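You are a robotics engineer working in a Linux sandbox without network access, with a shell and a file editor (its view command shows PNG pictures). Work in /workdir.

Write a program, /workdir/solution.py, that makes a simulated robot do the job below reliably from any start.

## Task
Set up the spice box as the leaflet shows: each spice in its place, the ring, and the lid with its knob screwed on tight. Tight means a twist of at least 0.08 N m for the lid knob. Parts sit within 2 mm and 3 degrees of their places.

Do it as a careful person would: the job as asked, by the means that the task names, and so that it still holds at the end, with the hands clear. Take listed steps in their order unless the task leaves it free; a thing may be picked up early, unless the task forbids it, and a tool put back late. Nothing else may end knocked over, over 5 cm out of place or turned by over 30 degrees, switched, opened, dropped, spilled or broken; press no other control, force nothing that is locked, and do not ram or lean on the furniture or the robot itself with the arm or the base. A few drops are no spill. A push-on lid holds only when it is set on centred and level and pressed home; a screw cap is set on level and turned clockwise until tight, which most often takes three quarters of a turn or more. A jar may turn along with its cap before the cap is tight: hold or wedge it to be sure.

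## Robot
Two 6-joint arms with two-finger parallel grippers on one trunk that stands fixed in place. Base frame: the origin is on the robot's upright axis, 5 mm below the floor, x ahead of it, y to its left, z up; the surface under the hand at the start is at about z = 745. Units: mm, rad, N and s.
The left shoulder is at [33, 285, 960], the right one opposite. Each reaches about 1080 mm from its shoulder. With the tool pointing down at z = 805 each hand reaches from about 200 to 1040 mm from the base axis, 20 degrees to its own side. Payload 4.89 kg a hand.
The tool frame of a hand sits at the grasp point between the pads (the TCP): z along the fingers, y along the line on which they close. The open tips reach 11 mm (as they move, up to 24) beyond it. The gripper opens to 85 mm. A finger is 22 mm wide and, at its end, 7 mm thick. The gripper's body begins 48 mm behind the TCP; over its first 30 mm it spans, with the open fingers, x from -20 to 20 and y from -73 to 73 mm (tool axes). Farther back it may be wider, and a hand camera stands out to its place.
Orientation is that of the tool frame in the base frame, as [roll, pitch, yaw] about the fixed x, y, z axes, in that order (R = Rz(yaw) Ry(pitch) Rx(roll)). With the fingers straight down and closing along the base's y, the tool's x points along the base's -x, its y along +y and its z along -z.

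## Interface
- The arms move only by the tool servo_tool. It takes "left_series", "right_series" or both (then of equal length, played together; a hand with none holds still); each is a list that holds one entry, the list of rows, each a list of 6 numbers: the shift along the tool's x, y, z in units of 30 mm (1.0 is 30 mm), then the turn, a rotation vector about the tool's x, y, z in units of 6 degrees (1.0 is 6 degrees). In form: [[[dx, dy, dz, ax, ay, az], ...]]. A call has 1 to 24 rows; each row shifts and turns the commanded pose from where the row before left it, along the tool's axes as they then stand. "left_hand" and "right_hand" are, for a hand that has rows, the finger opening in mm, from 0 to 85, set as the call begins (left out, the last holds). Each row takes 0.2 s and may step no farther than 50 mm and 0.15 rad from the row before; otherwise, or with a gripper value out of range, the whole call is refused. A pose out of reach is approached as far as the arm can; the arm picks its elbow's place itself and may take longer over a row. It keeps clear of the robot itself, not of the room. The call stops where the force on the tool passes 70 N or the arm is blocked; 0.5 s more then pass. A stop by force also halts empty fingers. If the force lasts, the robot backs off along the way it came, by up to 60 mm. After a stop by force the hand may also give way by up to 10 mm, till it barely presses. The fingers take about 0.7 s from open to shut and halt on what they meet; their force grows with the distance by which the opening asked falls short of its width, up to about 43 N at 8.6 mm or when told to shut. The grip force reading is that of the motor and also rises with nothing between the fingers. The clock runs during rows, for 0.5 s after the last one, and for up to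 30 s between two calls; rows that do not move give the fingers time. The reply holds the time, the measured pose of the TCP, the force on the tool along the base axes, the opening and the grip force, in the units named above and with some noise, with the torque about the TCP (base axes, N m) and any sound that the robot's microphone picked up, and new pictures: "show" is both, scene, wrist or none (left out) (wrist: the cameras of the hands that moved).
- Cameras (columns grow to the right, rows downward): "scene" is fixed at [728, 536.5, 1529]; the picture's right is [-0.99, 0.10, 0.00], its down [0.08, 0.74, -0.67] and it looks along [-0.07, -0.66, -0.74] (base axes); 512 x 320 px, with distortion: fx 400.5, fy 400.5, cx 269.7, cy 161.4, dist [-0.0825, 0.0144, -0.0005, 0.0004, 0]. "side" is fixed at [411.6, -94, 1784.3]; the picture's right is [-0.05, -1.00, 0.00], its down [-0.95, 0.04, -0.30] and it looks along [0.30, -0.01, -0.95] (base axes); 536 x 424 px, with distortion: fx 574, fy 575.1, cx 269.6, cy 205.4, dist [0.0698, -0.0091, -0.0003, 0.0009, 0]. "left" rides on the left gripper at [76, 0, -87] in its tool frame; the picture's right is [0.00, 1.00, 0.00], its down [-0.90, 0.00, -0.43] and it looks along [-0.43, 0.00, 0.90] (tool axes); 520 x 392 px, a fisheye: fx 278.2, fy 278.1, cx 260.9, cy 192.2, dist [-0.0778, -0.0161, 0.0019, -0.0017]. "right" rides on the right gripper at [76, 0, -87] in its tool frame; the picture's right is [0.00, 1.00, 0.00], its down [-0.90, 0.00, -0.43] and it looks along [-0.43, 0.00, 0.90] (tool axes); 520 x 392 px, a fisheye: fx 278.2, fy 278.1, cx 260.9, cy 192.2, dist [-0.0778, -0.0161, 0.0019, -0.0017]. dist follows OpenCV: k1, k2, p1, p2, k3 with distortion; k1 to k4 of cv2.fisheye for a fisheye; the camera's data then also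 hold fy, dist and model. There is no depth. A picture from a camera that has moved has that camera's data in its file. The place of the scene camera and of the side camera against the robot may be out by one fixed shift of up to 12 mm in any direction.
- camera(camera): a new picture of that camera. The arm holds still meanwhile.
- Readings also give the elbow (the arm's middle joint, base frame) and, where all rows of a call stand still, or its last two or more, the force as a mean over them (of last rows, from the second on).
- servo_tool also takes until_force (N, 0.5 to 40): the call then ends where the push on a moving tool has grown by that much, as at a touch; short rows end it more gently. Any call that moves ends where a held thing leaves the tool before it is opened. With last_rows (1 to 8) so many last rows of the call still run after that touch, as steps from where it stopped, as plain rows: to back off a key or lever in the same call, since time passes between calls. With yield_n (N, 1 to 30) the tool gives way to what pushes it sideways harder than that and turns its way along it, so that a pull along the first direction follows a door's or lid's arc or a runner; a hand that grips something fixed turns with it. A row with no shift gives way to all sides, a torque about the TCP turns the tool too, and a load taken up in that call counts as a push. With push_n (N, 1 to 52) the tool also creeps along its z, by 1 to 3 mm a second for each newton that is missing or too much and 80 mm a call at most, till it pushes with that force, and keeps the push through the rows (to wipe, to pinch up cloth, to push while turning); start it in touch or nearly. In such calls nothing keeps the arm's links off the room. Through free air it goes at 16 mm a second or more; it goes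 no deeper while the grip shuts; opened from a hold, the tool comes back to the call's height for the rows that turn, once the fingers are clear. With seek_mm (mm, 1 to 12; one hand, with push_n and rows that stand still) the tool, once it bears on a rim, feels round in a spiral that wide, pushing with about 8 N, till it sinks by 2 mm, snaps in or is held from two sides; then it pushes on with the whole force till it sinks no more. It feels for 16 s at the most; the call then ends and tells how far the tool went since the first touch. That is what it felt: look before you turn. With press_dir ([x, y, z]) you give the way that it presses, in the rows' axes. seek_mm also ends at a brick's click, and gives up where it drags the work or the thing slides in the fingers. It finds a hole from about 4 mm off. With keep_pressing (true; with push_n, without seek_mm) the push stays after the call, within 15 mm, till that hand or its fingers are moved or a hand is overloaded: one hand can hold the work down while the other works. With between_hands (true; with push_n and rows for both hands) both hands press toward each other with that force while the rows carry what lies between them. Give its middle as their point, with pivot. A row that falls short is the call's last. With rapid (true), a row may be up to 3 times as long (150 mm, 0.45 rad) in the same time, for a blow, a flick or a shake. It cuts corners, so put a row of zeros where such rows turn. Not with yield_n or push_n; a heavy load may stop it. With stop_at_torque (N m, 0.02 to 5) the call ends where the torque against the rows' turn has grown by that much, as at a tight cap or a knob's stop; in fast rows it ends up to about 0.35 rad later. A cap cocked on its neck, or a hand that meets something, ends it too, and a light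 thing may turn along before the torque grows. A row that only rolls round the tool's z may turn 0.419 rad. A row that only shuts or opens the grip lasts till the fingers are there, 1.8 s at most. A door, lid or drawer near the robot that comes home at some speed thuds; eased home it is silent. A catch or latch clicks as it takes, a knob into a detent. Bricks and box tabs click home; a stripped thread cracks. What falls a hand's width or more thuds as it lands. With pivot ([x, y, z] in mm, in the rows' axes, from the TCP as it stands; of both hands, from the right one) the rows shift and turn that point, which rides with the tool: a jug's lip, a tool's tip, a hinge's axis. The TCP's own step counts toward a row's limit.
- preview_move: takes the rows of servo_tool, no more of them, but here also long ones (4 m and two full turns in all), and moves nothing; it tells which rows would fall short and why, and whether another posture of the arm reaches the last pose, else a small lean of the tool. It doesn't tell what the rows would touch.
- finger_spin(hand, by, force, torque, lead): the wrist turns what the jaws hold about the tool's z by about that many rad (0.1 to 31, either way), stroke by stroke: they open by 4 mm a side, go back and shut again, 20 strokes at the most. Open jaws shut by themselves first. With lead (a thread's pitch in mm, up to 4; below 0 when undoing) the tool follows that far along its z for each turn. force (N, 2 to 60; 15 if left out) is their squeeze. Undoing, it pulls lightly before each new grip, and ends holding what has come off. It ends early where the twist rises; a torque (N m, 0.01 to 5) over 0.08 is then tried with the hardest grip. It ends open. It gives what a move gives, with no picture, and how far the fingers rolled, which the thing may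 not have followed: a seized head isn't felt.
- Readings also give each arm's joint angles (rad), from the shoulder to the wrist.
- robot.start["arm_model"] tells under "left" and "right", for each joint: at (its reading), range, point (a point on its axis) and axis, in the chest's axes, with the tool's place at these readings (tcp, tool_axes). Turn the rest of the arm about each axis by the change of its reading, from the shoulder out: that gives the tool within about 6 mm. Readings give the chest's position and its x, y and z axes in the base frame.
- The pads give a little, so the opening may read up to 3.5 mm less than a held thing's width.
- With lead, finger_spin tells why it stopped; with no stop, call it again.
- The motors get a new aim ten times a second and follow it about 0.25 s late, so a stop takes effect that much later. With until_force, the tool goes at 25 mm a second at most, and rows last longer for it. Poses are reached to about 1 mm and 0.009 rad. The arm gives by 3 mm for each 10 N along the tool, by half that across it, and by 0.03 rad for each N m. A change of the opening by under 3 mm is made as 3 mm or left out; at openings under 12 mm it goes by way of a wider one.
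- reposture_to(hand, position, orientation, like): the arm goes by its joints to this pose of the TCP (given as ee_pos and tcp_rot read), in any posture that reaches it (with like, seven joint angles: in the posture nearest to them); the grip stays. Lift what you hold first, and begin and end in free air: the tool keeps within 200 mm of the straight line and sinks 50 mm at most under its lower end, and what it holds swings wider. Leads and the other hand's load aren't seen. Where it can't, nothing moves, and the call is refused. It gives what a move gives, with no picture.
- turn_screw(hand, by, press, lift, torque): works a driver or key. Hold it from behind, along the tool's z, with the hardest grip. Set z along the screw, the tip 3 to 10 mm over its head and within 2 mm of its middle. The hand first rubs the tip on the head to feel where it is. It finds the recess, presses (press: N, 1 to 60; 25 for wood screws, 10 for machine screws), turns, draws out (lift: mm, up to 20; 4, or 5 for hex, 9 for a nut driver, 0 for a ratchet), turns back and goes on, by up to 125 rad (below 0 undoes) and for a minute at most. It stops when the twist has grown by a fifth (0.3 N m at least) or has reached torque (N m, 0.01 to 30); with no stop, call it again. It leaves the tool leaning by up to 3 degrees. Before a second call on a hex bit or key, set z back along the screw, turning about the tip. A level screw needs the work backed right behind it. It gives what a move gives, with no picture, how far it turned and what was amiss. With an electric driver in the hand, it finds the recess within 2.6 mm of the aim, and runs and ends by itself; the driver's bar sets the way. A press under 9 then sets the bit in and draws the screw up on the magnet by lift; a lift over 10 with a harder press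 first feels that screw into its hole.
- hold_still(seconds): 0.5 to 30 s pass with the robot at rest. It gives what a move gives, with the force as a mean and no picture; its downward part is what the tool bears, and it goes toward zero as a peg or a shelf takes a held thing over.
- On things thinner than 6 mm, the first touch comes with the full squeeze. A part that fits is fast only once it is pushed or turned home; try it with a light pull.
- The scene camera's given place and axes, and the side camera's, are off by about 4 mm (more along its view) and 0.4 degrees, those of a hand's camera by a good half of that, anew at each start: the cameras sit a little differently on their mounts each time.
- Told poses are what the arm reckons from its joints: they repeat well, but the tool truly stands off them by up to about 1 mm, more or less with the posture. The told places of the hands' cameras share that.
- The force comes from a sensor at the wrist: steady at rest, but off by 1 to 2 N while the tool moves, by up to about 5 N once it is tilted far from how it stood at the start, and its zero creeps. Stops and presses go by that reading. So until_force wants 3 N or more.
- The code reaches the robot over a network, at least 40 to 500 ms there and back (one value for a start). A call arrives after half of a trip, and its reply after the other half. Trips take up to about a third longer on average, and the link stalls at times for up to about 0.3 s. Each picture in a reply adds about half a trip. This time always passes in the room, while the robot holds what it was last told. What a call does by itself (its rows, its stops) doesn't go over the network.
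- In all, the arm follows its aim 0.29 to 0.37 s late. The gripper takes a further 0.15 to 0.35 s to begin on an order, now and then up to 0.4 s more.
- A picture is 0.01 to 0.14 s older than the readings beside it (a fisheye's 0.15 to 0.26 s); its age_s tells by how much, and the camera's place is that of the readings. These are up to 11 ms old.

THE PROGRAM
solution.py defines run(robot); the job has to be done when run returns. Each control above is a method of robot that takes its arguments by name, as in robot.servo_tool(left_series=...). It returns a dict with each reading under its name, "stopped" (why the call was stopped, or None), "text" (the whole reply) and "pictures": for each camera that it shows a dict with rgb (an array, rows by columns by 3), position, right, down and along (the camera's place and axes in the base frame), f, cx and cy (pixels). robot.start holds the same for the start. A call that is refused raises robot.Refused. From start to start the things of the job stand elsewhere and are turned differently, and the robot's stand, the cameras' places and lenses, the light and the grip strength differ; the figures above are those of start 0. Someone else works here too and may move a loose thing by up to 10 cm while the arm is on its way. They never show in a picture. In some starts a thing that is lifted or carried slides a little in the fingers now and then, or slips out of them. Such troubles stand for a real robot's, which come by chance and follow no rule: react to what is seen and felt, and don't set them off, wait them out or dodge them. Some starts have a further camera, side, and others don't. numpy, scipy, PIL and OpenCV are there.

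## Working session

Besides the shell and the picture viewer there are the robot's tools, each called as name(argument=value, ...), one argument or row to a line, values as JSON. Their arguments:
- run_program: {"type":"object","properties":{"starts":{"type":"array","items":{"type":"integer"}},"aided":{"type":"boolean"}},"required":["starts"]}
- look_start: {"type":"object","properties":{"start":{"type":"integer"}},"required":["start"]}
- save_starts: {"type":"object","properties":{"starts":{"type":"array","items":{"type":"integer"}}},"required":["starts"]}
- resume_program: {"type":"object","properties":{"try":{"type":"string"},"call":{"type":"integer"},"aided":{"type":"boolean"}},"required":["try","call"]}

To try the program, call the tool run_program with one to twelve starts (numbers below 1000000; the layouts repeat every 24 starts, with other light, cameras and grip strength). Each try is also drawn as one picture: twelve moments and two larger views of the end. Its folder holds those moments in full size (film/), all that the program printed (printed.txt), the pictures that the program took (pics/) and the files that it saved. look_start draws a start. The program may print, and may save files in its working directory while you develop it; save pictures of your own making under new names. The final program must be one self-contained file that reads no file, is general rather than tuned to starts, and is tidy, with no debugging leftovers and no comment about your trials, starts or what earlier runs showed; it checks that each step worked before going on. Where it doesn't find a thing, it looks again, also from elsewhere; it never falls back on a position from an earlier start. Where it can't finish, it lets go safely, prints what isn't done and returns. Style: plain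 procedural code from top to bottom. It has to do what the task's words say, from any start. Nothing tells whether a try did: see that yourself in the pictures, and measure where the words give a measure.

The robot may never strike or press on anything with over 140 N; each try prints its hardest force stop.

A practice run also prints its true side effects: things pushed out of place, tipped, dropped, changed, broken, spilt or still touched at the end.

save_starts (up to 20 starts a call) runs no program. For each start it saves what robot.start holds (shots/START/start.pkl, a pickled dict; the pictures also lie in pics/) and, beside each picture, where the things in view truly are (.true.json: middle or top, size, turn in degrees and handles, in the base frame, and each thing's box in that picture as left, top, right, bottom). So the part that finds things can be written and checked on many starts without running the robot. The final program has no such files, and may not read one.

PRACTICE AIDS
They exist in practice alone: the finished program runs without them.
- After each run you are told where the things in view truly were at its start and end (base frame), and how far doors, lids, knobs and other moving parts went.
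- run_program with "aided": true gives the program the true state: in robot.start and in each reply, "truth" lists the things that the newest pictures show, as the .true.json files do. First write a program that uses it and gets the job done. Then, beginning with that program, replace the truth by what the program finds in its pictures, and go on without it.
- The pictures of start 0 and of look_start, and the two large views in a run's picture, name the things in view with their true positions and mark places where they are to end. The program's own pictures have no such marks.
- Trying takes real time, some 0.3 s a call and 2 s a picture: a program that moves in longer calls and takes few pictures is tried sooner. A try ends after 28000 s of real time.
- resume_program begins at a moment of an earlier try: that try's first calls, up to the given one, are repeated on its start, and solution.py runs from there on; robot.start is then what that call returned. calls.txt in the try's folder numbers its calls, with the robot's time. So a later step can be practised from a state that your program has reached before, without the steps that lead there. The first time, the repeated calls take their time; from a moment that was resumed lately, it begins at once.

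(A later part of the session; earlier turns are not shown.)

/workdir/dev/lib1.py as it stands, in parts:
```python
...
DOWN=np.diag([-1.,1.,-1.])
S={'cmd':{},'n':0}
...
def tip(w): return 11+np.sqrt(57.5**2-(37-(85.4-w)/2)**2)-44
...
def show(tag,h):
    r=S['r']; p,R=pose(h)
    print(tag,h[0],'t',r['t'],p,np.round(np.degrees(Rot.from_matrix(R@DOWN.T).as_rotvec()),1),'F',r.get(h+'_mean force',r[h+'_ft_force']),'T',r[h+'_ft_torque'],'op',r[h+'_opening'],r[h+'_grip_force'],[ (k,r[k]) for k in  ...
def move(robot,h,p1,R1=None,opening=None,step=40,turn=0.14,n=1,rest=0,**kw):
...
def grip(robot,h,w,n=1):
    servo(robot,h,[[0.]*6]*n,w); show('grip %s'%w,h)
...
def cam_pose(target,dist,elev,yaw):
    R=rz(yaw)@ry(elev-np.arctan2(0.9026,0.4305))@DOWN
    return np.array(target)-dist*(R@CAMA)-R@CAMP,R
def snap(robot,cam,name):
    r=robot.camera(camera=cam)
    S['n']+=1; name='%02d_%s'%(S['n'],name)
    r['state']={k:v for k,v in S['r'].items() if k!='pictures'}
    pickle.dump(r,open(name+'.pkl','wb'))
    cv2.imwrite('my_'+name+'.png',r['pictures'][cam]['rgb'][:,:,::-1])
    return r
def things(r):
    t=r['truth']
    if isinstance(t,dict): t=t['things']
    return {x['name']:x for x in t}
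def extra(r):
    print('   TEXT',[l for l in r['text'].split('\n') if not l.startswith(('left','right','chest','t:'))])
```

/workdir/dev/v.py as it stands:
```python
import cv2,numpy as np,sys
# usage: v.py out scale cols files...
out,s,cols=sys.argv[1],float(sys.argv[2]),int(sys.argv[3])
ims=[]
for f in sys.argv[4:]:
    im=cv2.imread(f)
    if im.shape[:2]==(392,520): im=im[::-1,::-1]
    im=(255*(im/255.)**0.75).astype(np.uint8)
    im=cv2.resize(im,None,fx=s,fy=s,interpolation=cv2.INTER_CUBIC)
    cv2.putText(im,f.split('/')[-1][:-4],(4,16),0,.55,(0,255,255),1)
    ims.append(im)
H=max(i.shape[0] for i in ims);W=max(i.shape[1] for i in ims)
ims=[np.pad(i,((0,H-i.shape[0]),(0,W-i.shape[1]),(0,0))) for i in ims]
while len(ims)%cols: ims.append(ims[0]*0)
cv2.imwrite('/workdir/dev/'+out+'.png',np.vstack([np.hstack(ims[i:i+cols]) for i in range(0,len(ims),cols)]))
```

View /workdir/dev/a.png

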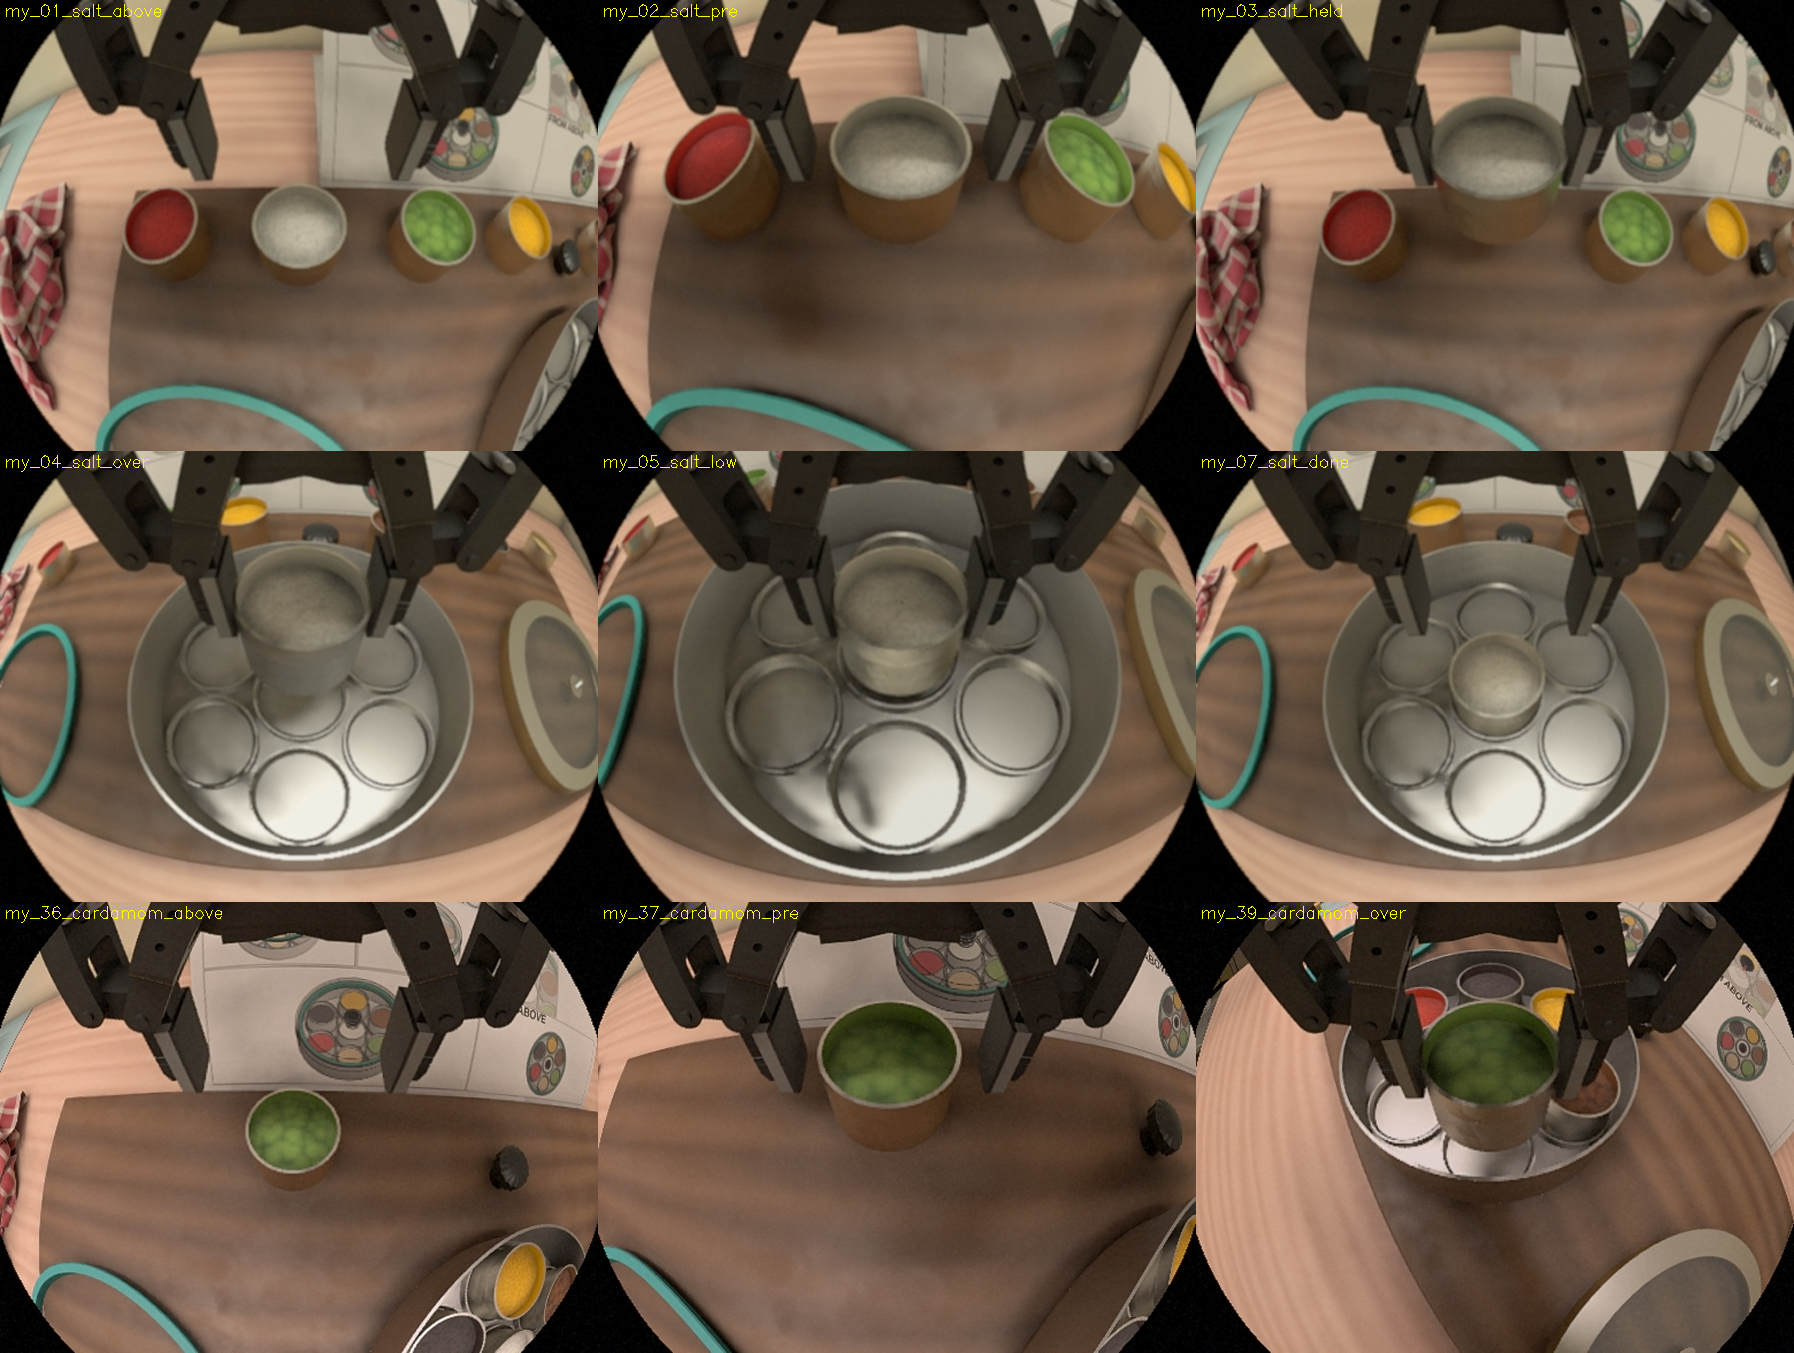

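View /workdir/dev/b.png

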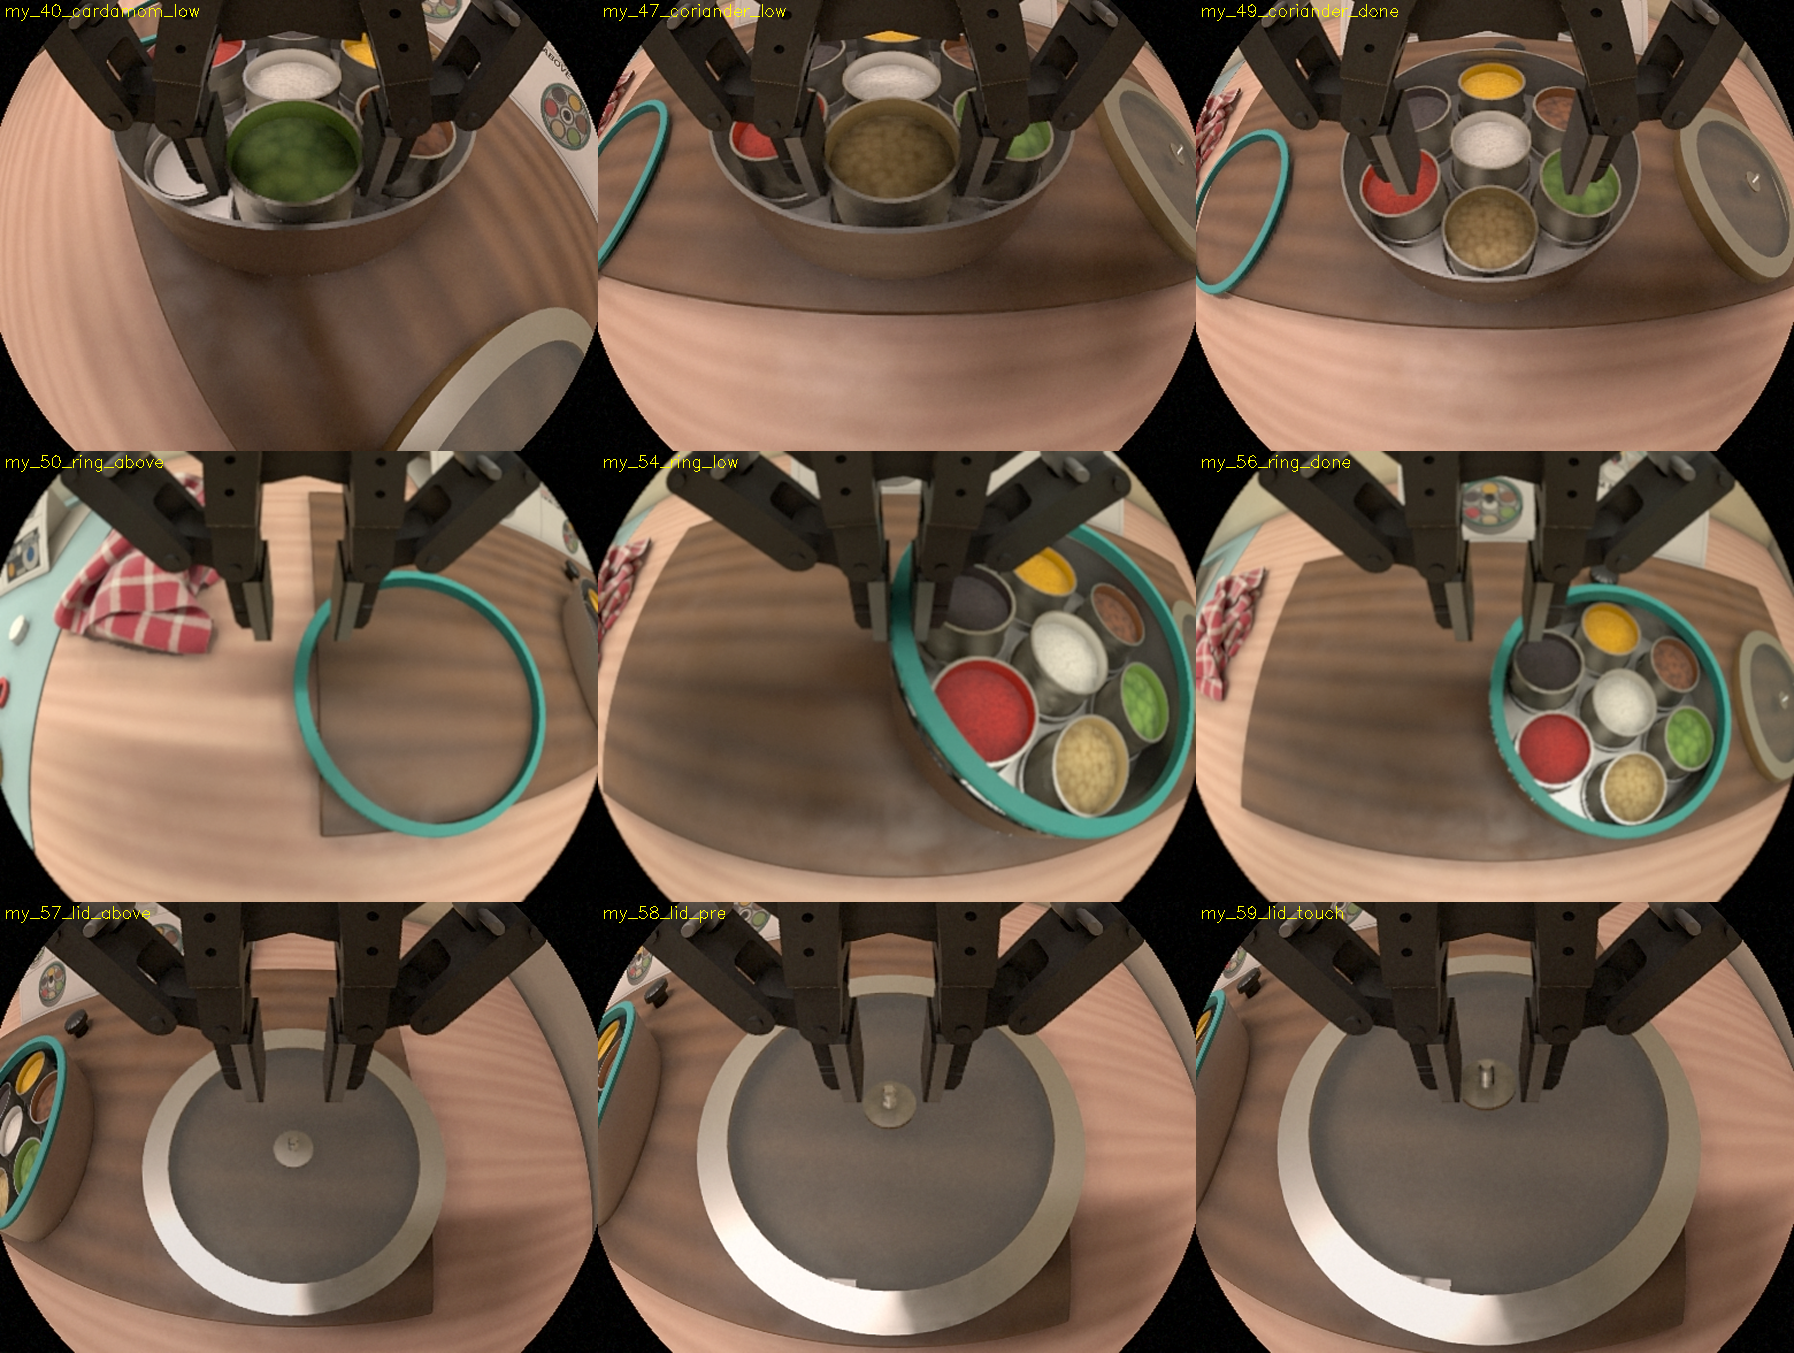

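```bash
cd /workdir; cat dev/lib1.py > solution.py; cat >> solution.py <<'E'
def run(robot):
    S['r']=robot.hold_still(seconds=0.5)
    h='right'; R=DOWN; zb=750; tc=np.array([678,-89,776.])
    g=np.array([676,-354,zb+21+24.4+1])
    move(robot,h,g,R,rest=1)
    grip(robot,h,0,3); snap(robot,h,'lid_grip')
    move(robot,h,g+[0,0,20],R,step=5,rest=3); r=snap(robot,h,'lid_held'); print(things(r)['glazed lid'])
    move(robot,h,g+[0,0,80],R,step=15,rest=3); r=snap(robot,h,'lid_held'); print(things(r)['glazed lid'])
    move(robot,h,[560,-100,1050],R,step=25,rest=3); r=snap(robot,h,'lid_held'); print(things(r)['glazed lid'])
    c=np.array(things(r)['glazed lid']['centre'])
    for k,(el,d) in enumerate([(0,170),(-25,190)]):
        p,Rl=cam_pose(c+[0,100,-5],d,np.radians(el),np.radians(-60))
        move(robot,'left',p+[0,100,0],Rl)
        move(robot,'left',p,Rl,rest=2)
        snap(robot,'left','lidside%d'%k)
    move(robot,'left',p+[0,200,0],Rl)
    move(robot,'left',[450,420,1050],DOWN)
    g[:2]=tc[:2]
    move(robot,h,g+[0,0,85],R,step=25,rest=3); r=snap(robot,h,'lid_over'); print(things(r)['glazed lid'])
    move(robot,h,g+[0,0,62],R,step=10,rest=3); r=snap(robot,h,'lid_low'); print(things(r)['glazed lid'])
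    r=move(robot,h,g+[0,0,35],R,step=2,until_force=8); extra(r)
    r=snap(robot,h,'lid_set'); print(things(r)['glazed lid'])
    grip(robot,h,24,2)
    move(robot,h,g+[0,0,120],R,step=15,rest=3); r=snap(robot,h,'lid_done'); print(things(r)['glazed lid'])
    zl=things(r)['glazed lid']['foot_top_z'][1]
    k=np.array([824,-107,zb+tip(32)+10])
    move(robot,h,k+[0,0,120],R,55,rest=3); snap(robot,h,'knob_high')
    move(robot,h,k+[0,0,60],R,55,rest=3); snap(robot,h,'knob_above')
    move(robot,h,k,R,step=10,rest=3); snap(robot,h,'knob_pre')
    grip(robot,h,0,3); snap(robot,h,'knob_grip')
    move(robot,h,k+[0,0,120],R,step=15,rest=3); r=snap(robot,h,'knob_held'); print(things(r)['lid knob'])
    move(robot,h,[560,-100,1050],R,step=25,rest=3); r=snap(robot,h,'knob_held'); print(things(r)['lid knob'])
    c=np.array(things(r)['lid knob']['centre'])
    for i,(el,d,y) in enumerate([(0,150,-60),(-35,150,-60)]):
        p,Rl=cam_pose(c,d,np.radians(el),np.radians(y))
        move(robot,'left',p+[0,100,0],Rl,85)
        move(robot,'left',p,Rl,rest=2)
        snap(robot,'left','knobside%d'%i)
    move(robot,'left',p+[0,200,0],Rl)
    move(robot,'left',[450,420,1050],DOWN)
    k=np.array([tc[0],tc[1],zl+tip(32)+10])
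    move(robot,h,k+[0,0,30],R,step=25,rest=3); snap(robot,h,'knob_over')
    move(robot,h,k+[0,0,5],R,step=10,rest=3); snap(robot,h,'knob_low')
    r=move(robot,h,k+[0,0,-15],R,step=1,until_force=4); extra(r)
    r=snap(robot,h,'knob_set'); print(things(r)['lid knob'],things(r)['glazed lid'])
E
```

```text
(no output)
```

resume_program(
  try="runs/006_start10",
  call=138,
  aided=true,
)

```text
start 10: the program ran to its end; ended at 268 s after 53 calls; force stops 0; side effects: spice knob is still touched; picture: runs/007_start10/film.png
truly, at the start (base frame, mm): spice tin middle [678.0, -89.0, 776.0], turned -90.0 degrees; salt cup middle [847.0, 135.0, 769.0], turned 90.0 degrees; turmeric cup middle [846.0, -35.0, 769.0], turned 90.0 degrees; mustard cup middle [844.0, -290.0, 769.0], turned 90.0 degrees; chilli cup middle [848.0, 220.0, 769.0], turned 90.0 degrees; coriander cup middle [878.0, -418.0, 769.0], turned 109.0 degrees; cardamom cup middle [847.0, 50.0, 769.0], turned 90.0 degrees; clove cup middle [830.0, -177.0, 769.0], turned -173.0 degrees; sealing ring middle [657.0, 189.0, 756.0], turned 37.0 degrees; glazed lid middle [676.0, -354.0, 767.0], turned 89.0 degrees; lid knob middle [824.0, -107.0, 764.0], turned -80.0 degrees; spice board middle [730.0, -89.0, 745.0], turned -90.0 degrees; napkin middle [781.0, 400.0, 766.0], its own corners [[904.0, 357.0, 741.0], [781.0, 388.0, 741.0], [715.0, 345.0, 741.0], [808.0, 501.0, 743.0]], 20% lying open; spice box leaflet middle [992.0, -91.0, 873.0], turned -90.0 degrees; pump cover middle [571.0, 616.0, 753.0], turned 90.0 degrees; pump impeller middle [486.0, 617.0, 756.0], turned 110.0 degrees
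truly, at the end (base frame, mm): spice tin middle [678.0, -89.0, 776.0], turned -90.0 degrees; salt cup middle [678.0, -89.0, 773.0], turned 89.0 degrees; turmeric cup middle [742.0, -89.0, 773.0], turned 90.0 degrees; mustard cup middle [711.0, -34.0, 773.0], turned 149.0 degrees; chilli cup middle [646.0, -34.0, 773.0], turned 30.0 degrees; coriander cup middle [614.0, -89.0, 773.0], turned 108.0 degrees; cardamom cup middle [646.0, -144.0, 773.0], turned 152.0 degrees; clove cup middle [710.0, -145.0, 773.0], turned 128.0 degrees; sealing ring middle [678.0, -89.0, 801.0], turned 36.0 degrees; glazed lid middle [678.0, -90.0, 808.0], turned 88.0 degrees; lid knob middle [678.0, -90.0, 829.0], turned -79.0 degrees; spice board middle [730.0, -89.0, 745.0], turned -90.0 degrees; spice box leaflet middle [992.0, -91.0, 873.0], turned -90.0 degrees; bearing ring middle [656.0, 616.0, 745.0], turned 90.0 degrees; napkin middle [781.0, 400.0, 766.0], its own corners [[904.0, 357.0, 741.0], [781.0, 388.0, 741.0], [715.0, 345.0, 741.0], [808.0, 501.0, 743.0]], 20% lying open
, 0.0] op 54.9 0.1 []
grip 0 r t 238.0 [ 823.8 -106.8  783.7] [-0. -0.  0.] F [0.37, 0.14, 0.43] T [0.01, 0.06, -0.02] op 31.2 30.7 []
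move err [-0.2  0.3  0.3] r t 241.2 [ 823.8 -106.7  903.9] [-0.  -0.   0.1] F [0.15, 0.1, -0.11] T [-0.03, 0.06, -0.01] op 31.2 30.7 []
{'name': 'lid knob', 'centre': [824.0, -108.0, 884.0], 'size': [32.0, 32.0, 27.0], 'yaw': -79.0, 'tilt': 0, 'foot_top_z': [871.0, 898.0]}
move err [0.4 0.2 0.7] r t 245.3 [ 560.4  -99.8 1050.7] [-0.  -0.   0.1] F [0.2, 0.06, -0.24] T [0.01, 0.07, -0.02] op 31.2 30.8 []
{'name': 'lid knob', 'centre': [561.0, -100.0, 1031.0], 'size': [32.0, 32.0, 27.0], 'yaw': -79.0, 'tilt': 0, 'foot_top_z': [1017.0, 1045.0]}
move err [-0.5 -0.1  0.4] l t 247.6 [ 541.1   33.5 1062.5] [-34.  -58.3 -53.4] F [-2.1, 0.1, 3.5] T [0.38, 0.08, 0.32] op 85.2 0.0 []
move err [ 0.1 -0.2 -0. ] l t 249.3 [ 541.7  -66.6 1062.1] [-33.7 -58.3 -53.3] F [-1.48, -0.29, 3.35] T [0.32, 0.07, 0.27] op 85.2 0.1 []
move err [-0.3  0.3  0. ] l t 251.3 [ 535.9   43.3 1034.3] [-51.2 -89.1 -43.6] F [-2.9, -2.0, 5.0] T [0.56, 0.36, 0.6] op 85.2 0.1 []
move err [ 0.  -0.3  0.2] l t 253.0 [ 536.2  -57.3 1034.5] [-51.4 -89.2 -43.6] F [-2.49, -1.42, 5.0] T [0.6, 0.4, 0.56] op 85.2 0.0 []
move err [  0.7 -56.3   1. ] l t 254.9 [ 536.9   86.7 1035.3] [-51.4 -89.1 -43.7] F [-3.1, -1.7, 5.0] T [0.57, 0.37, 0.61] op 85.2 0.0 []
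move err [-0.1 -0.4  0.5] l t 258.5 [ 449.9  419.6 1050.5] [0.1 0.2 0. ] F [0.1, -0.1, 0.2] T [0.01, -0.01, -0.01] op 85.2 0.0 []
move err [-0.1 -0.7  0.2] r t 261.6 [677.9 -89.7 887.8] [-0.  -0.   0.1] F [0.54, 0.3, -0.15] T [-0.04, 0.06, -0.01] op 31.2 30.3 []
move err [-0.3 -0.4  0.1] r t 263.8 [677.7 -89.4 862.7] [-0. -0.  0.] F [0.39, 0.05, 0.13] T [0.01, 0.04, -0.01] op 31.2 30.6 []
STOP stopped in row 18 (right hand): the force on the tool changed by as much as was asked; the commanded pose now lies on the row's line, as far along as the tool got
move err [-0.3  0.   6.2] r t 268.2 [677.7 -89.  848.8] [0.1 0.2 0.1] F [1.0, 0.5, 0.6] T [-0.02, 0.18, -0.01] op 31.2 31.2 []
   TEXT ["stopped in row 18 (right hand): the force on the tool changed by as much as was asked; the commanded pose now lies on the row's line, as far along as the tool got"]
{'name': 'lid knob', 'centre': [678.0, -90.0, 829.0], 'size': [32.0, 32.0, 27.0], 'yaw': -79.0, 'tilt': 0, 'foot_top_z': [816.0, 843.0]} {'name': 'glazed lid', 'centre': [678.0, -90.0, 808.0], 'size': [203.0, 203.0, 33.0], 'yaw': 88.0, 'tilt': 0, 'foot_top_z': [791.0, 824.0]}
```

```bash
cd /workdir/runs/007_start10; cut -c1-200 printed.txt | head -40; tail -3 calls.txt; ls my_* | tr '\n' ' '; python3 /workdir/dev/v.py a 1.15 3 my_02* my_05* my_06* my_08* my_10* my_12* my_14* my_17* my_18* my_19* my_20* my_21*
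```

```text
move err [-0.3 -0.3 -0.5] r t 192.6 [ 675.7 -354.3  795.9] [-0.1  0.2  0.1] F [0.1, 0.1, 0.1] T [-0.02, 0.01, 0.0] op 23.7 0.1 []
grip 0 r t 194.3 [ 675.6 -354.2  795.9] [-0.1  0.2  0.1] F [0.0, 0.9, 0.18] T [0.01, -0.01, -0.01] op 5.6 29.2 []
move err [-0.4 -0.5 -0.1] r t 196.9 [ 675.6 -354.5  816.3] [-0.1  0.2  0.1] F [0.12, 0.15, -2.44] T [-0.03, 0.05, -0.02] op 5.6 28.8 []
{'name': 'glazed lid', 'centre': [676.0, -355.0, 787.0], 'size': [203.0, 203.0, 33.0], 'yaw': 89.0, 'tilt': 0, 'foot_top_z': [771.0, 804.0]}
move err [-0.4 -0.2 -0.5] r t 199.4 [ 675.6 -354.2  875.9] [-0.1  0.2  0.1] F [0.2, 0.14, -2.25] T [0.01, 0.03, -0.01] op 5.6 29.5 []
{'name': 'glazed lid', 'centre': [676.0, -355.0, 847.0], 'size': [203.0, 203.0, 33.0], 'yaw': 89.0, 'tilt': 0, 'foot_top_z': [830.0, 864.0]}
move err [-0.3 -0.3 -0.7] r t 203.8 [ 559.7 -100.3 1049.3] [-0.2 -0.2  0.1] F [0.45, 0.06, -2.02] T [0.02, 0.08, -0.01] op 5.6 29.6 []
{'name': 'glazed lid', 'centre': [561.0, -101.0, 1020.0], 'size': [203.0, 203.0, 33.0], 'yaw': 89.0, 'tilt': 0, 'foot_top_z': [1003.0, 1038.0]}
move err [ 0.4 -0.4  0.4] l t 206.9 [ 532.   149.5 1046.5] [-33.4 -58.  -53.3] F [-2.2, 0.0, 3.6] T [0.38, 0.08, 0.34] op 20.4 0.1 []
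move err [ 0.3 -0.3 -0.3] l t 208.6 [ 531.9   49.6 1045.8] [-33.5 -58.2 -53.1] F [-2.03, -0.4, 3.14] T [0.31, 0.04, 0.33] op 20.4 0.1 []
move err [-0.3 -0.3  0.4] l t 210.3 [ 518.4  171.9 1010.3] [-46.2 -80.7 -46.6] F [-3.2, -1.9, 5.5] T [0.69, 0.34, 0.63] op 20.4 0.0 []
move err [-0.5 -0.1 -0.2] l t 212.1 [ 518.2   72.1 1009.7] [-46.6 -80.7 -46.8] F [-2.14, -1.01, 4.66] T [0.62, 0.31, 0.45] op 20.4 0.2 []
move err [  0.1 -27.4   0.3] l t 214.3 [ 518.8  244.8 1010.2] [-46.9 -80.9 -46.9] F [-2.4, -1.8, 4.4] T [0.56, 0.25, 0.54] op 20.4 0.1 []
move err [  68.1 -174.   -39.8] l t 215.3 [ 518.1  246.  1010.2] [-46.6 -80.7 -46.2] F [-2.5, -1.4, 4.6] T [0.57, 0.29, 0.52] op 20.4 0.1 []
move err [-0.1 -0.6 -0.2] r t 218.4 [677.9 -89.6 881.2] [ 0.2 -0.1  0.1] F [0.44, 0.3, -2.14] T [-0.01, 0.01, -0.02] op 5.6 28.9 []
{'name': 'glazed lid', 'centre': [679.0, -90.0, 852.0], 'size': [203.0, 203.0, 33.0], 'yaw': 89.0, 'tilt': 0, 'foot_top_z': [835.0, 870.0]}
move err [-0.2 -0.6  0.5] r t 220.5 [677.8 -89.6 858.9] [ 0.2 -0.1  0.1] F [0.19, 0.21, -1.81] T [-0.02, 0.02, 0.0] op 5.6 29.8 []
{'name': 'glazed lid', 'centre': [679.0, -90.0, 830.0], 'size': [203.0, 203.0, 33.0], 'yaw': 89.0, 'tilt': 0, 'foot_top_z': [813.0, 847.0]}
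STOP stopped in row 14 (right hand): the force on the tool changed by as much as was asked; the commanded pose now lies on the row's line, as far along as the tool got
move err [ 0.3 -0.4  5.5] r t 224.4 [678.3 -89.4 836.9] [-0.2  0.  -0.4] F [-0.1, 0.2, 0.5] T [0.03, 0.01, 0.0] op 5.6 29.4 []
   TEXT ["stopped in row 14 (right hand): the force on the tool changed by as much as was asked; the commanded pose now lies on the row's line, as far along as the tool got"]
{'name': 'glazed lid', 'centre': [679.0, -90.0, 808.0], 'size': [203.0, 203.0, 33.0], 'yaw': 88.0, 'tilt': 0, 'foot_top_z': [791.0, 824.0]}
grip 24 r t 226.2 [678.3 -89.4 836.8] [-0.3  0.  -0.4] F [0.25, 0.0, 0.42] T [0.01, 0.05, 0.0] op 24.1 0.2 []
move err [-0.5 -0.2  0.4] r t 228.7 [677.5 -89.2 916.8] [-0.3  0.1  0.1] F [0.15, 0.0, -0.41] T [0.0, 0.01, -0.02] op 24.1 0.0 []
{'name': 'glazed lid', 'centre': [679.0, -90.0, 808.0], 'size': [203.0, 203.0, 33.0], 'yaw': 88.0, 'tilt': 0, 'foot_top_z': [791.0, 824.0]}
move err [-1.3  0.6  0.1] r t 231.0 [ 822.7 -106.4  903.7] [ 0.2 -0.1  0.1] F [0.68, 0.07, -0.12] T [-0.02, 0.05, -0.02] op 54.9 0.1 []
move err [-0.1  0.4  0.1] r t 232.9 [ 823.9 -106.6  843.7] [ 0.2 -0.1  0.1] F [0.51, 0.06, -0.13] T [0.0, 0.07, -0.01] op 54.9 0.0 []
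move err [-0.2  0.4  0. ] r t 235.9 [ 823.8 -106.6  783.6] [ 0.2 -0.1  0.1] F [0.27, 0.07, 0.31] T [-0.01, 0.06, 0.0] op 54.9 0.1 []
grip 0 r t 238.0 [ 823.8 -106.8  783.7] [-0. -0.  0.] F [0.37, 0.14, 0.43] T [0.01, 0.06, -0.02] op 31.2 30.7 []
move err [-0.2  0.3  0.3] r t 241.2 [ 823.8 -106.7  903.9] [-0.  -0.   0.1] F [0.15, 0.1, -0.11] T [-0.03, 0.06, -0.01] op 31.2 30.7 []
{'name': 'lid knob', 'centre': [824.0, -108.0, 884.0], 'size': [32.0, 32.0, 27.0], 'yaw': -79.0, 'tilt': 0, 'foot_top_z': [871.0, 898.0]}
move err [0.4 0.2 0.7] r t 245.3 [ 560.4  -99.8 1050.7] [-0.  -0.   0.1] F [0.2, 0.06, -0.24] T [0.01, 0.07, -0.02] op 31.2 30.8 []
{'name': 'lid knob', 'centre': [561.0, -100.0, 1031.0], 'size': [32.0, 32.0, 27.0], 'yaw': -79.0, 'tilt': 0, 'foot_top_z': [1017.0, 1045.0]}
move err [-0.5 -0.1  0.4] l t 247.6 [ 541.1   33.5 1062.5] [-34.  -58.3 -53.4] F [-2.1, 0.1, 3.5] T [0.38, 0.08, 0.32] op 85.2 0.0 []
move err [ 0.1 -0.2 -0. ] l t 249.3 [ 541.7  -66.6 1062.1] [-33.7 -58.3 -53.3] F [-1.48, -0.29, 3.35] T [0.32, 0.07, 0.27] op 85.2 0.1 []
move err [-0.3  0.3  0. ] l t 251.3 [ 535.9   43.3 1034.3] [-51.2 -89.1 -43.6] F [-2.9, -2.0, 5.0] T [0.56, 0.36, 0.6] op 85.2 0.1 []
move err [ 0.  -0.3  0.2] l t 253.0 [ 536.2  -57.3 1034.5] [-51.4 -89.2 -43.6] F [-2.49, -1.42, 5.0] T [0.6, 0.4, 0.56] op 85.2 0.0 []
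move err [  0.7 -56.3   1. ] l t 254.9 [ 536.9   86.7 1035.3] [-51.4 -89.1 -43.7] F [-3.1, -1.7, 5.0] T [0.57, 0.37, 0.61] op 85.2 0.0 []
move err [-0.1 -0.4  0.5] l t 258.5 [ 449.9  419.6 1050.5] [0.1 0.2 0. ] F [0.1, -0.1, 0.2] T [0.01, -0.01, -0.01] op 85.2 0.0 []
move err [-0.1 -0.7  0.2] r t 261.6 [677.9 -89.7 887.8] [-0.  -0.   0.1] F [0.54, 0.3, -0.15] T [-0.04, 0.06, -0.01] op 31.2 30.3 []
189 263.9 s camera
190 268.2 s servo_tool
191 268.3 s camera
my_01_lid_grip.png my_02_lid_held.png my_03_lid_held.png my_04_lid_held.png my_05_lidside0.png my_06_lidside1.png my_07_lid_over.png my_08_lid_low.png my_09_lid_set.png my_10_lid_done.png my_11_knob_high.png my_12_knob_above.png my_13_knob_pre.png my_14_knob_grip.png my_15_knob_held.png my_16_knob_held.png my_17_knobside0.png my_18_knobside1.png my_19_knob_over.png my_20_knob_low.png my_21_knob_set.png 
```

View /workdir/dev/a.png

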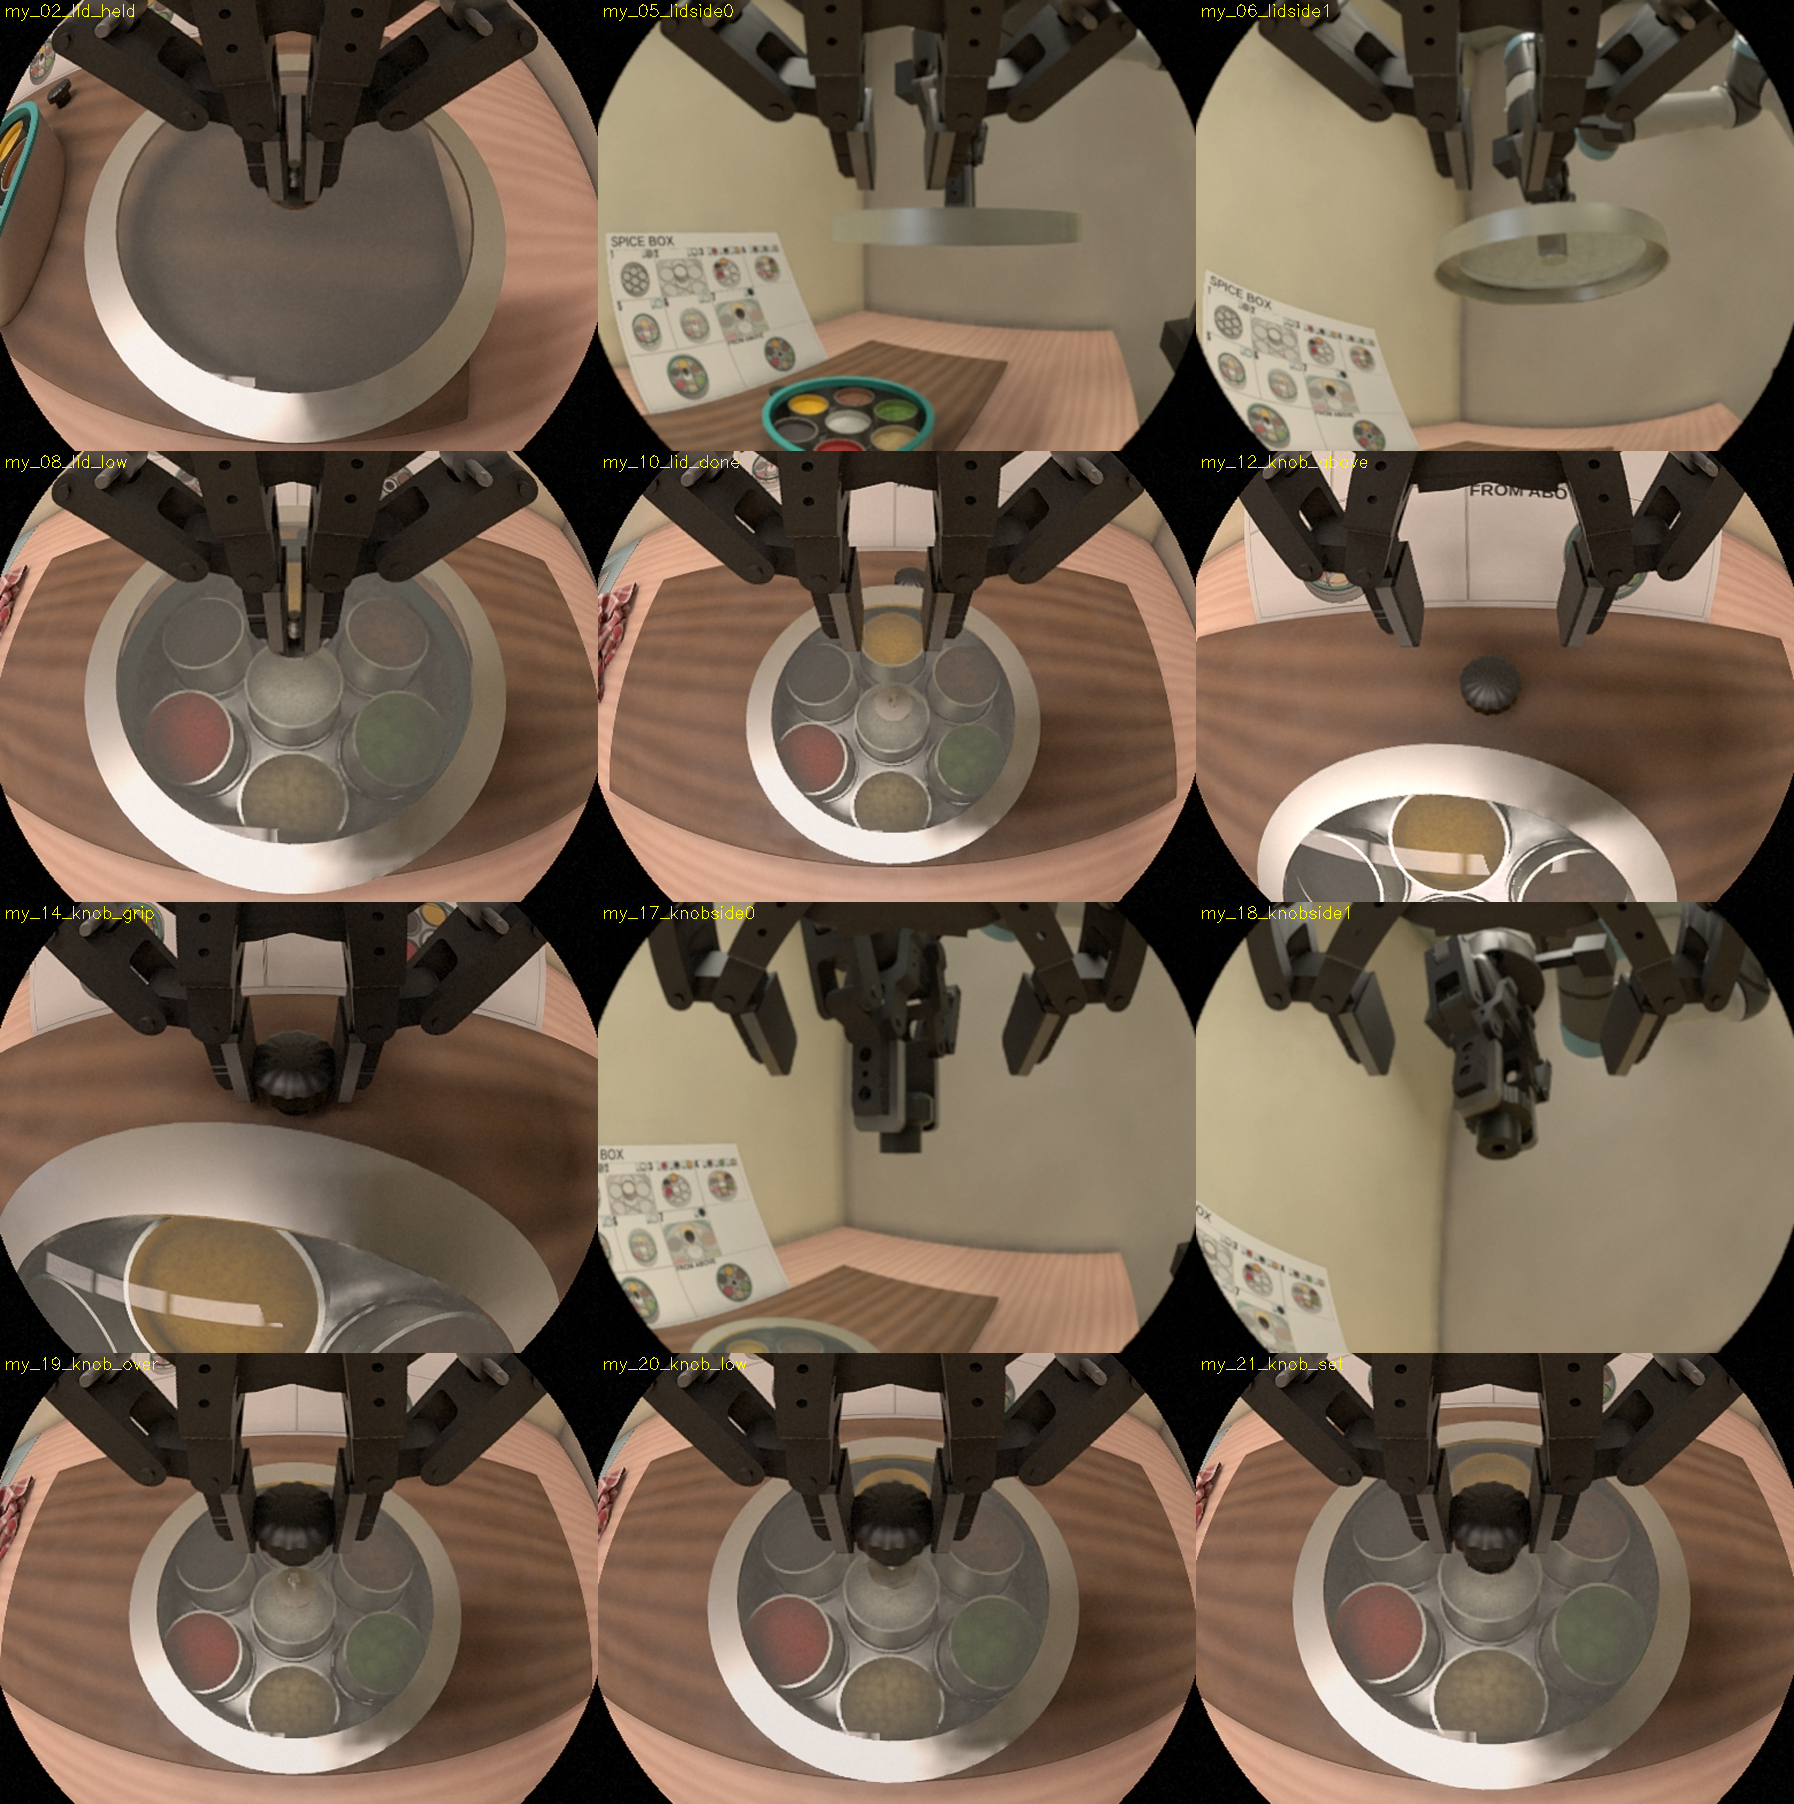

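```bash
cd /workdir; cat dev/lib1.py > solution.py; cat >> solution.py <<'E'
def st(robot,tag):
    r=snap(robot,'right',tag); T=things(r)
    print('    ',[(n,T[n]['centre'],T[n]['yaw'],T[n]['tilt']) for n in ['lid knob','glazed lid','sealing ring','spice tin'] if n in T])
def run(robot):
    S['r']=robot.hold_still(seconds=0.5)
    h='right'; show('start',h)
    for i in range(6):
        S['r']=r=robot.finger_spin(hand=h,by=6.3,force=15,torque=0.15,lead=1.0)
        show('spin',h); extra(r); print({k:v for k,v in r.items() if not k.startswith(('left','right','chest','text','truth'))})
        st(robot,'spin')
E
```

```text
(no output)
```

resume_program(
  try="runs/007_start10",
  call=191,
  aided=true,
)

```text
start 10: the program ran to its end; ended at 462 s after 13 calls; force stops 0; side effects: spice knob is still touched; picture: runs/008_start10/film.png
truly, at the start (base frame, mm): spice tin middle [678.0, -89.0, 776.0], turned -90.0 degrees; salt cup middle [847.0, 135.0, 769.0], turned 90.0 degrees; turmeric cup middle [846.0, -35.0, 769.0], turned 90.0 degrees; mustard cup middle [844.0, -290.0, 769.0], turned 90.0 degrees; chilli cup middle [848.0, 220.0, 769.0], turned 90.0 degrees; coriander cup middle [878.0, -418.0, 769.0], turned 109.0 degrees; cardamom cup middle [847.0, 50.0, 769.0], turned 90.0 degrees; clove cup middle [830.0, -177.0, 769.0], turned -173.0 degrees; sealing ring middle [657.0, 189.0, 756.0], turned 37.0 degrees; glazed lid middle [676.0, -354.0, 767.0], turned 89.0 degrees; lid knob middle [824.0, -107.0, 764.0], turned -80.0 degrees; spice board middle [730.0, -89.0, 745.0], turned -90.0 degrees; napkin middle [781.0, 400.0, 766.0], its own corners [[904.0, 357.0, 741.0], [781.0, 388.0, 741.0], [715.0, 345.0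, 741.0], [808.0, 501.0, 743.0]], 20% lying open; spice box leaflet middle [992.0, -91.0, 873.0], turned -90.0 degrees; pump cover middle [571.0, 616.0, 753.0], turned 90.0 degrees; pump impeller middle [486.0, 617.0, 756.0], turned 110.0 degrees
truly, at the end (base frame, mm): spice tin middle [678.0, -88.0, 776.0], turned -91.0 degrees; salt cup middle [677.0, -89.0, 773.0], turned 89.0 degrees; turmeric cup middle [741.0, -89.0, 773.0], turned 90.0 degrees; mustard cup middle [710.0, -34.0, 773.0], turned 149.0 degrees; chilli cup middle [646.0, -33.0, 773.0], turned 30.0 degrees; coriander cup middle [614.0, -88.0, 773.0], turned 108.0 degrees; cardamom cup middle [645.0, -143.0, 773.0], turned 151.0 degrees; clove cup middle [710.0, -144.0, 773.0], turned 128.0 degrees; sealing ring middle [678.0, -88.0, 801.0], turned -40.0 degrees; glazed lid middle [677.0, -87.0, 808.0], turned 135.0 degrees; lid knob middle [677.0, -87.0, 826.0], turned -32.0 degrees; spice board middle [730.0, -89.0, 745.0], turned -90.0 degrees; spice box leaflet middle [992.0, -91.0, 873.0], turned -90.0 degrees; pump impeller middle [486.0, 617.0, 756.0], turned 110.0 degrees; pump cover middle [571.0, 616.0, 753.0], turned 90.0 degrees; bearing ring middle [656.0, 616.0, 745.0], turned 90.0 degrees
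': 4, 'pictures': {}}
     [('lid knob', [679.0, -89.0, 828.0], -80.0, 0), ('glazed lid', [679.0, -89.0, 808.0], 86.0, 0), ('sealing ring', [678.0, -89.0, 801.0], 36.0, 0), ('spice tin', [678.0, -89.0, 776.0], -90.0, 0)]
spin r t 328.9 [679.4 -88.8 847.7] [ 0.9  0.8 -2.2] F [-0.63, 0.03, 0.0] T [0.0, -0.01, -0.02] op 46.0 0.1 []
   TEXT ['fingers rolled: 6.301', 'strokes: 4']
{'stopped': None, 't': 328.9, 'fingers rolled': 6.301, 'strokes': 4, 'pictures': {}}
     [('lid knob', [679.0, -89.0, 827.0], -82.0, 0), ('glazed lid', [679.0, -89.0, 808.0], 85.0, 0), ('sealing ring', [678.0, -89.0, 801.0], 36.0, 0), ('spice tin', [678.0, -89.0, 776.0], -90.0, 0)]
spin r t 360.9 [678.9 -88.  850. ] [ 0.7  0.9 -2.9] F [0.02, 0.12, -0.02] T [-0.03, -0.01, -0.01] op 46.4 0.1 []
   TEXT ['fingers rolled: 6.301', 'strokes: 4']
{'stopped': None, 't': 360.9, 'fingers rolled': 6.301, 'strokes': 4, 'pictures': {}}
     [('lid knob', [679.0, -88.0, 826.0], -82.0, 0), ('glazed lid', [679.0, -88.0, 808.0], 71.0, 0), ('sealing ring', [679.0, -89.0, 801.0], 35.0, 0), ('spice tin', [678.0, -89.0, 776.0], -91.0, 0)]
spin r t 394.1 [678.1 -87.8 852.7] [ 0.4  0.7 -3.7] F [-0.03, 0.11, -0.01] T [-0.01, -0.01, 0.0] op 47.2 0.1 []
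   TEXT ['fingers rolled: 6.301', 'strokes: 4']
{'stopped': None, 't': 394.1, 'fingers rolled': 6.301, 'strokes': 4, 'pictures': {}}
     [('lid knob', [678.0, -88.0, 826.0], -82.0, 0), ('glazed lid', [678.0, -88.0, 808.0], 85.0, 0), ('sealing ring', [679.0, -89.0, 801.0], 7.0, 0), ('spice tin', [678.0, -89.0, 776.0], -91.0, 0)]
spin r t 426.9 [678.  -89.1 854.9] [ 0.9  0.7 -4.1] F [-0.07, 0.53, -0.12] T [-0.08, -0.03, -0.01] op 47.2 0.0 []
   TEXT ['fingers rolled: 6.301', 'strokes: 4']
{'stopped': None, 't': 426.9, 'fingers rolled': 6.301, 'strokes': 4, 'pictures': {}}
     [('lid knob', [679.0, -89.0, 826.0], -82.0, 0), ('glazed lid', [679.0, -89.0, 808.0], 86.0, 0), ('sealing ring', [679.0, -89.0, 801.0], -37.0, 0), ('spice tin', [678.0, -89.0, 776.0], -91.0, 0)]
spin r t 461.6 [679.6 -90.  863.3] [ 0.9  0.2 45.9] F [0.26, -0.02, 1.09] T [-0.02, 0.0, 0.0] op 0.0 23.6 []
   TEXT ['fingers rolled: 5.411', 'strokes: 3', 'stopped: the grip shut on nothing']
{'stopped': 'the grip shut on nothing', 't': 461.6, 'fingers rolled': 5.411, 'strokes': 3, 'pictures': {}}
     [('lid knob', [677.0, -87.0, 826.0], -32.0, 0), ('glazed lid', [677.0, -87.0, 808.0], 135.0, 0), ('sealing ring', [678.0, -88.0, 801.0], -40.0, 0), ('spice tin', [678.0, -88.0, 776.0], -91.0, 0)]
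```

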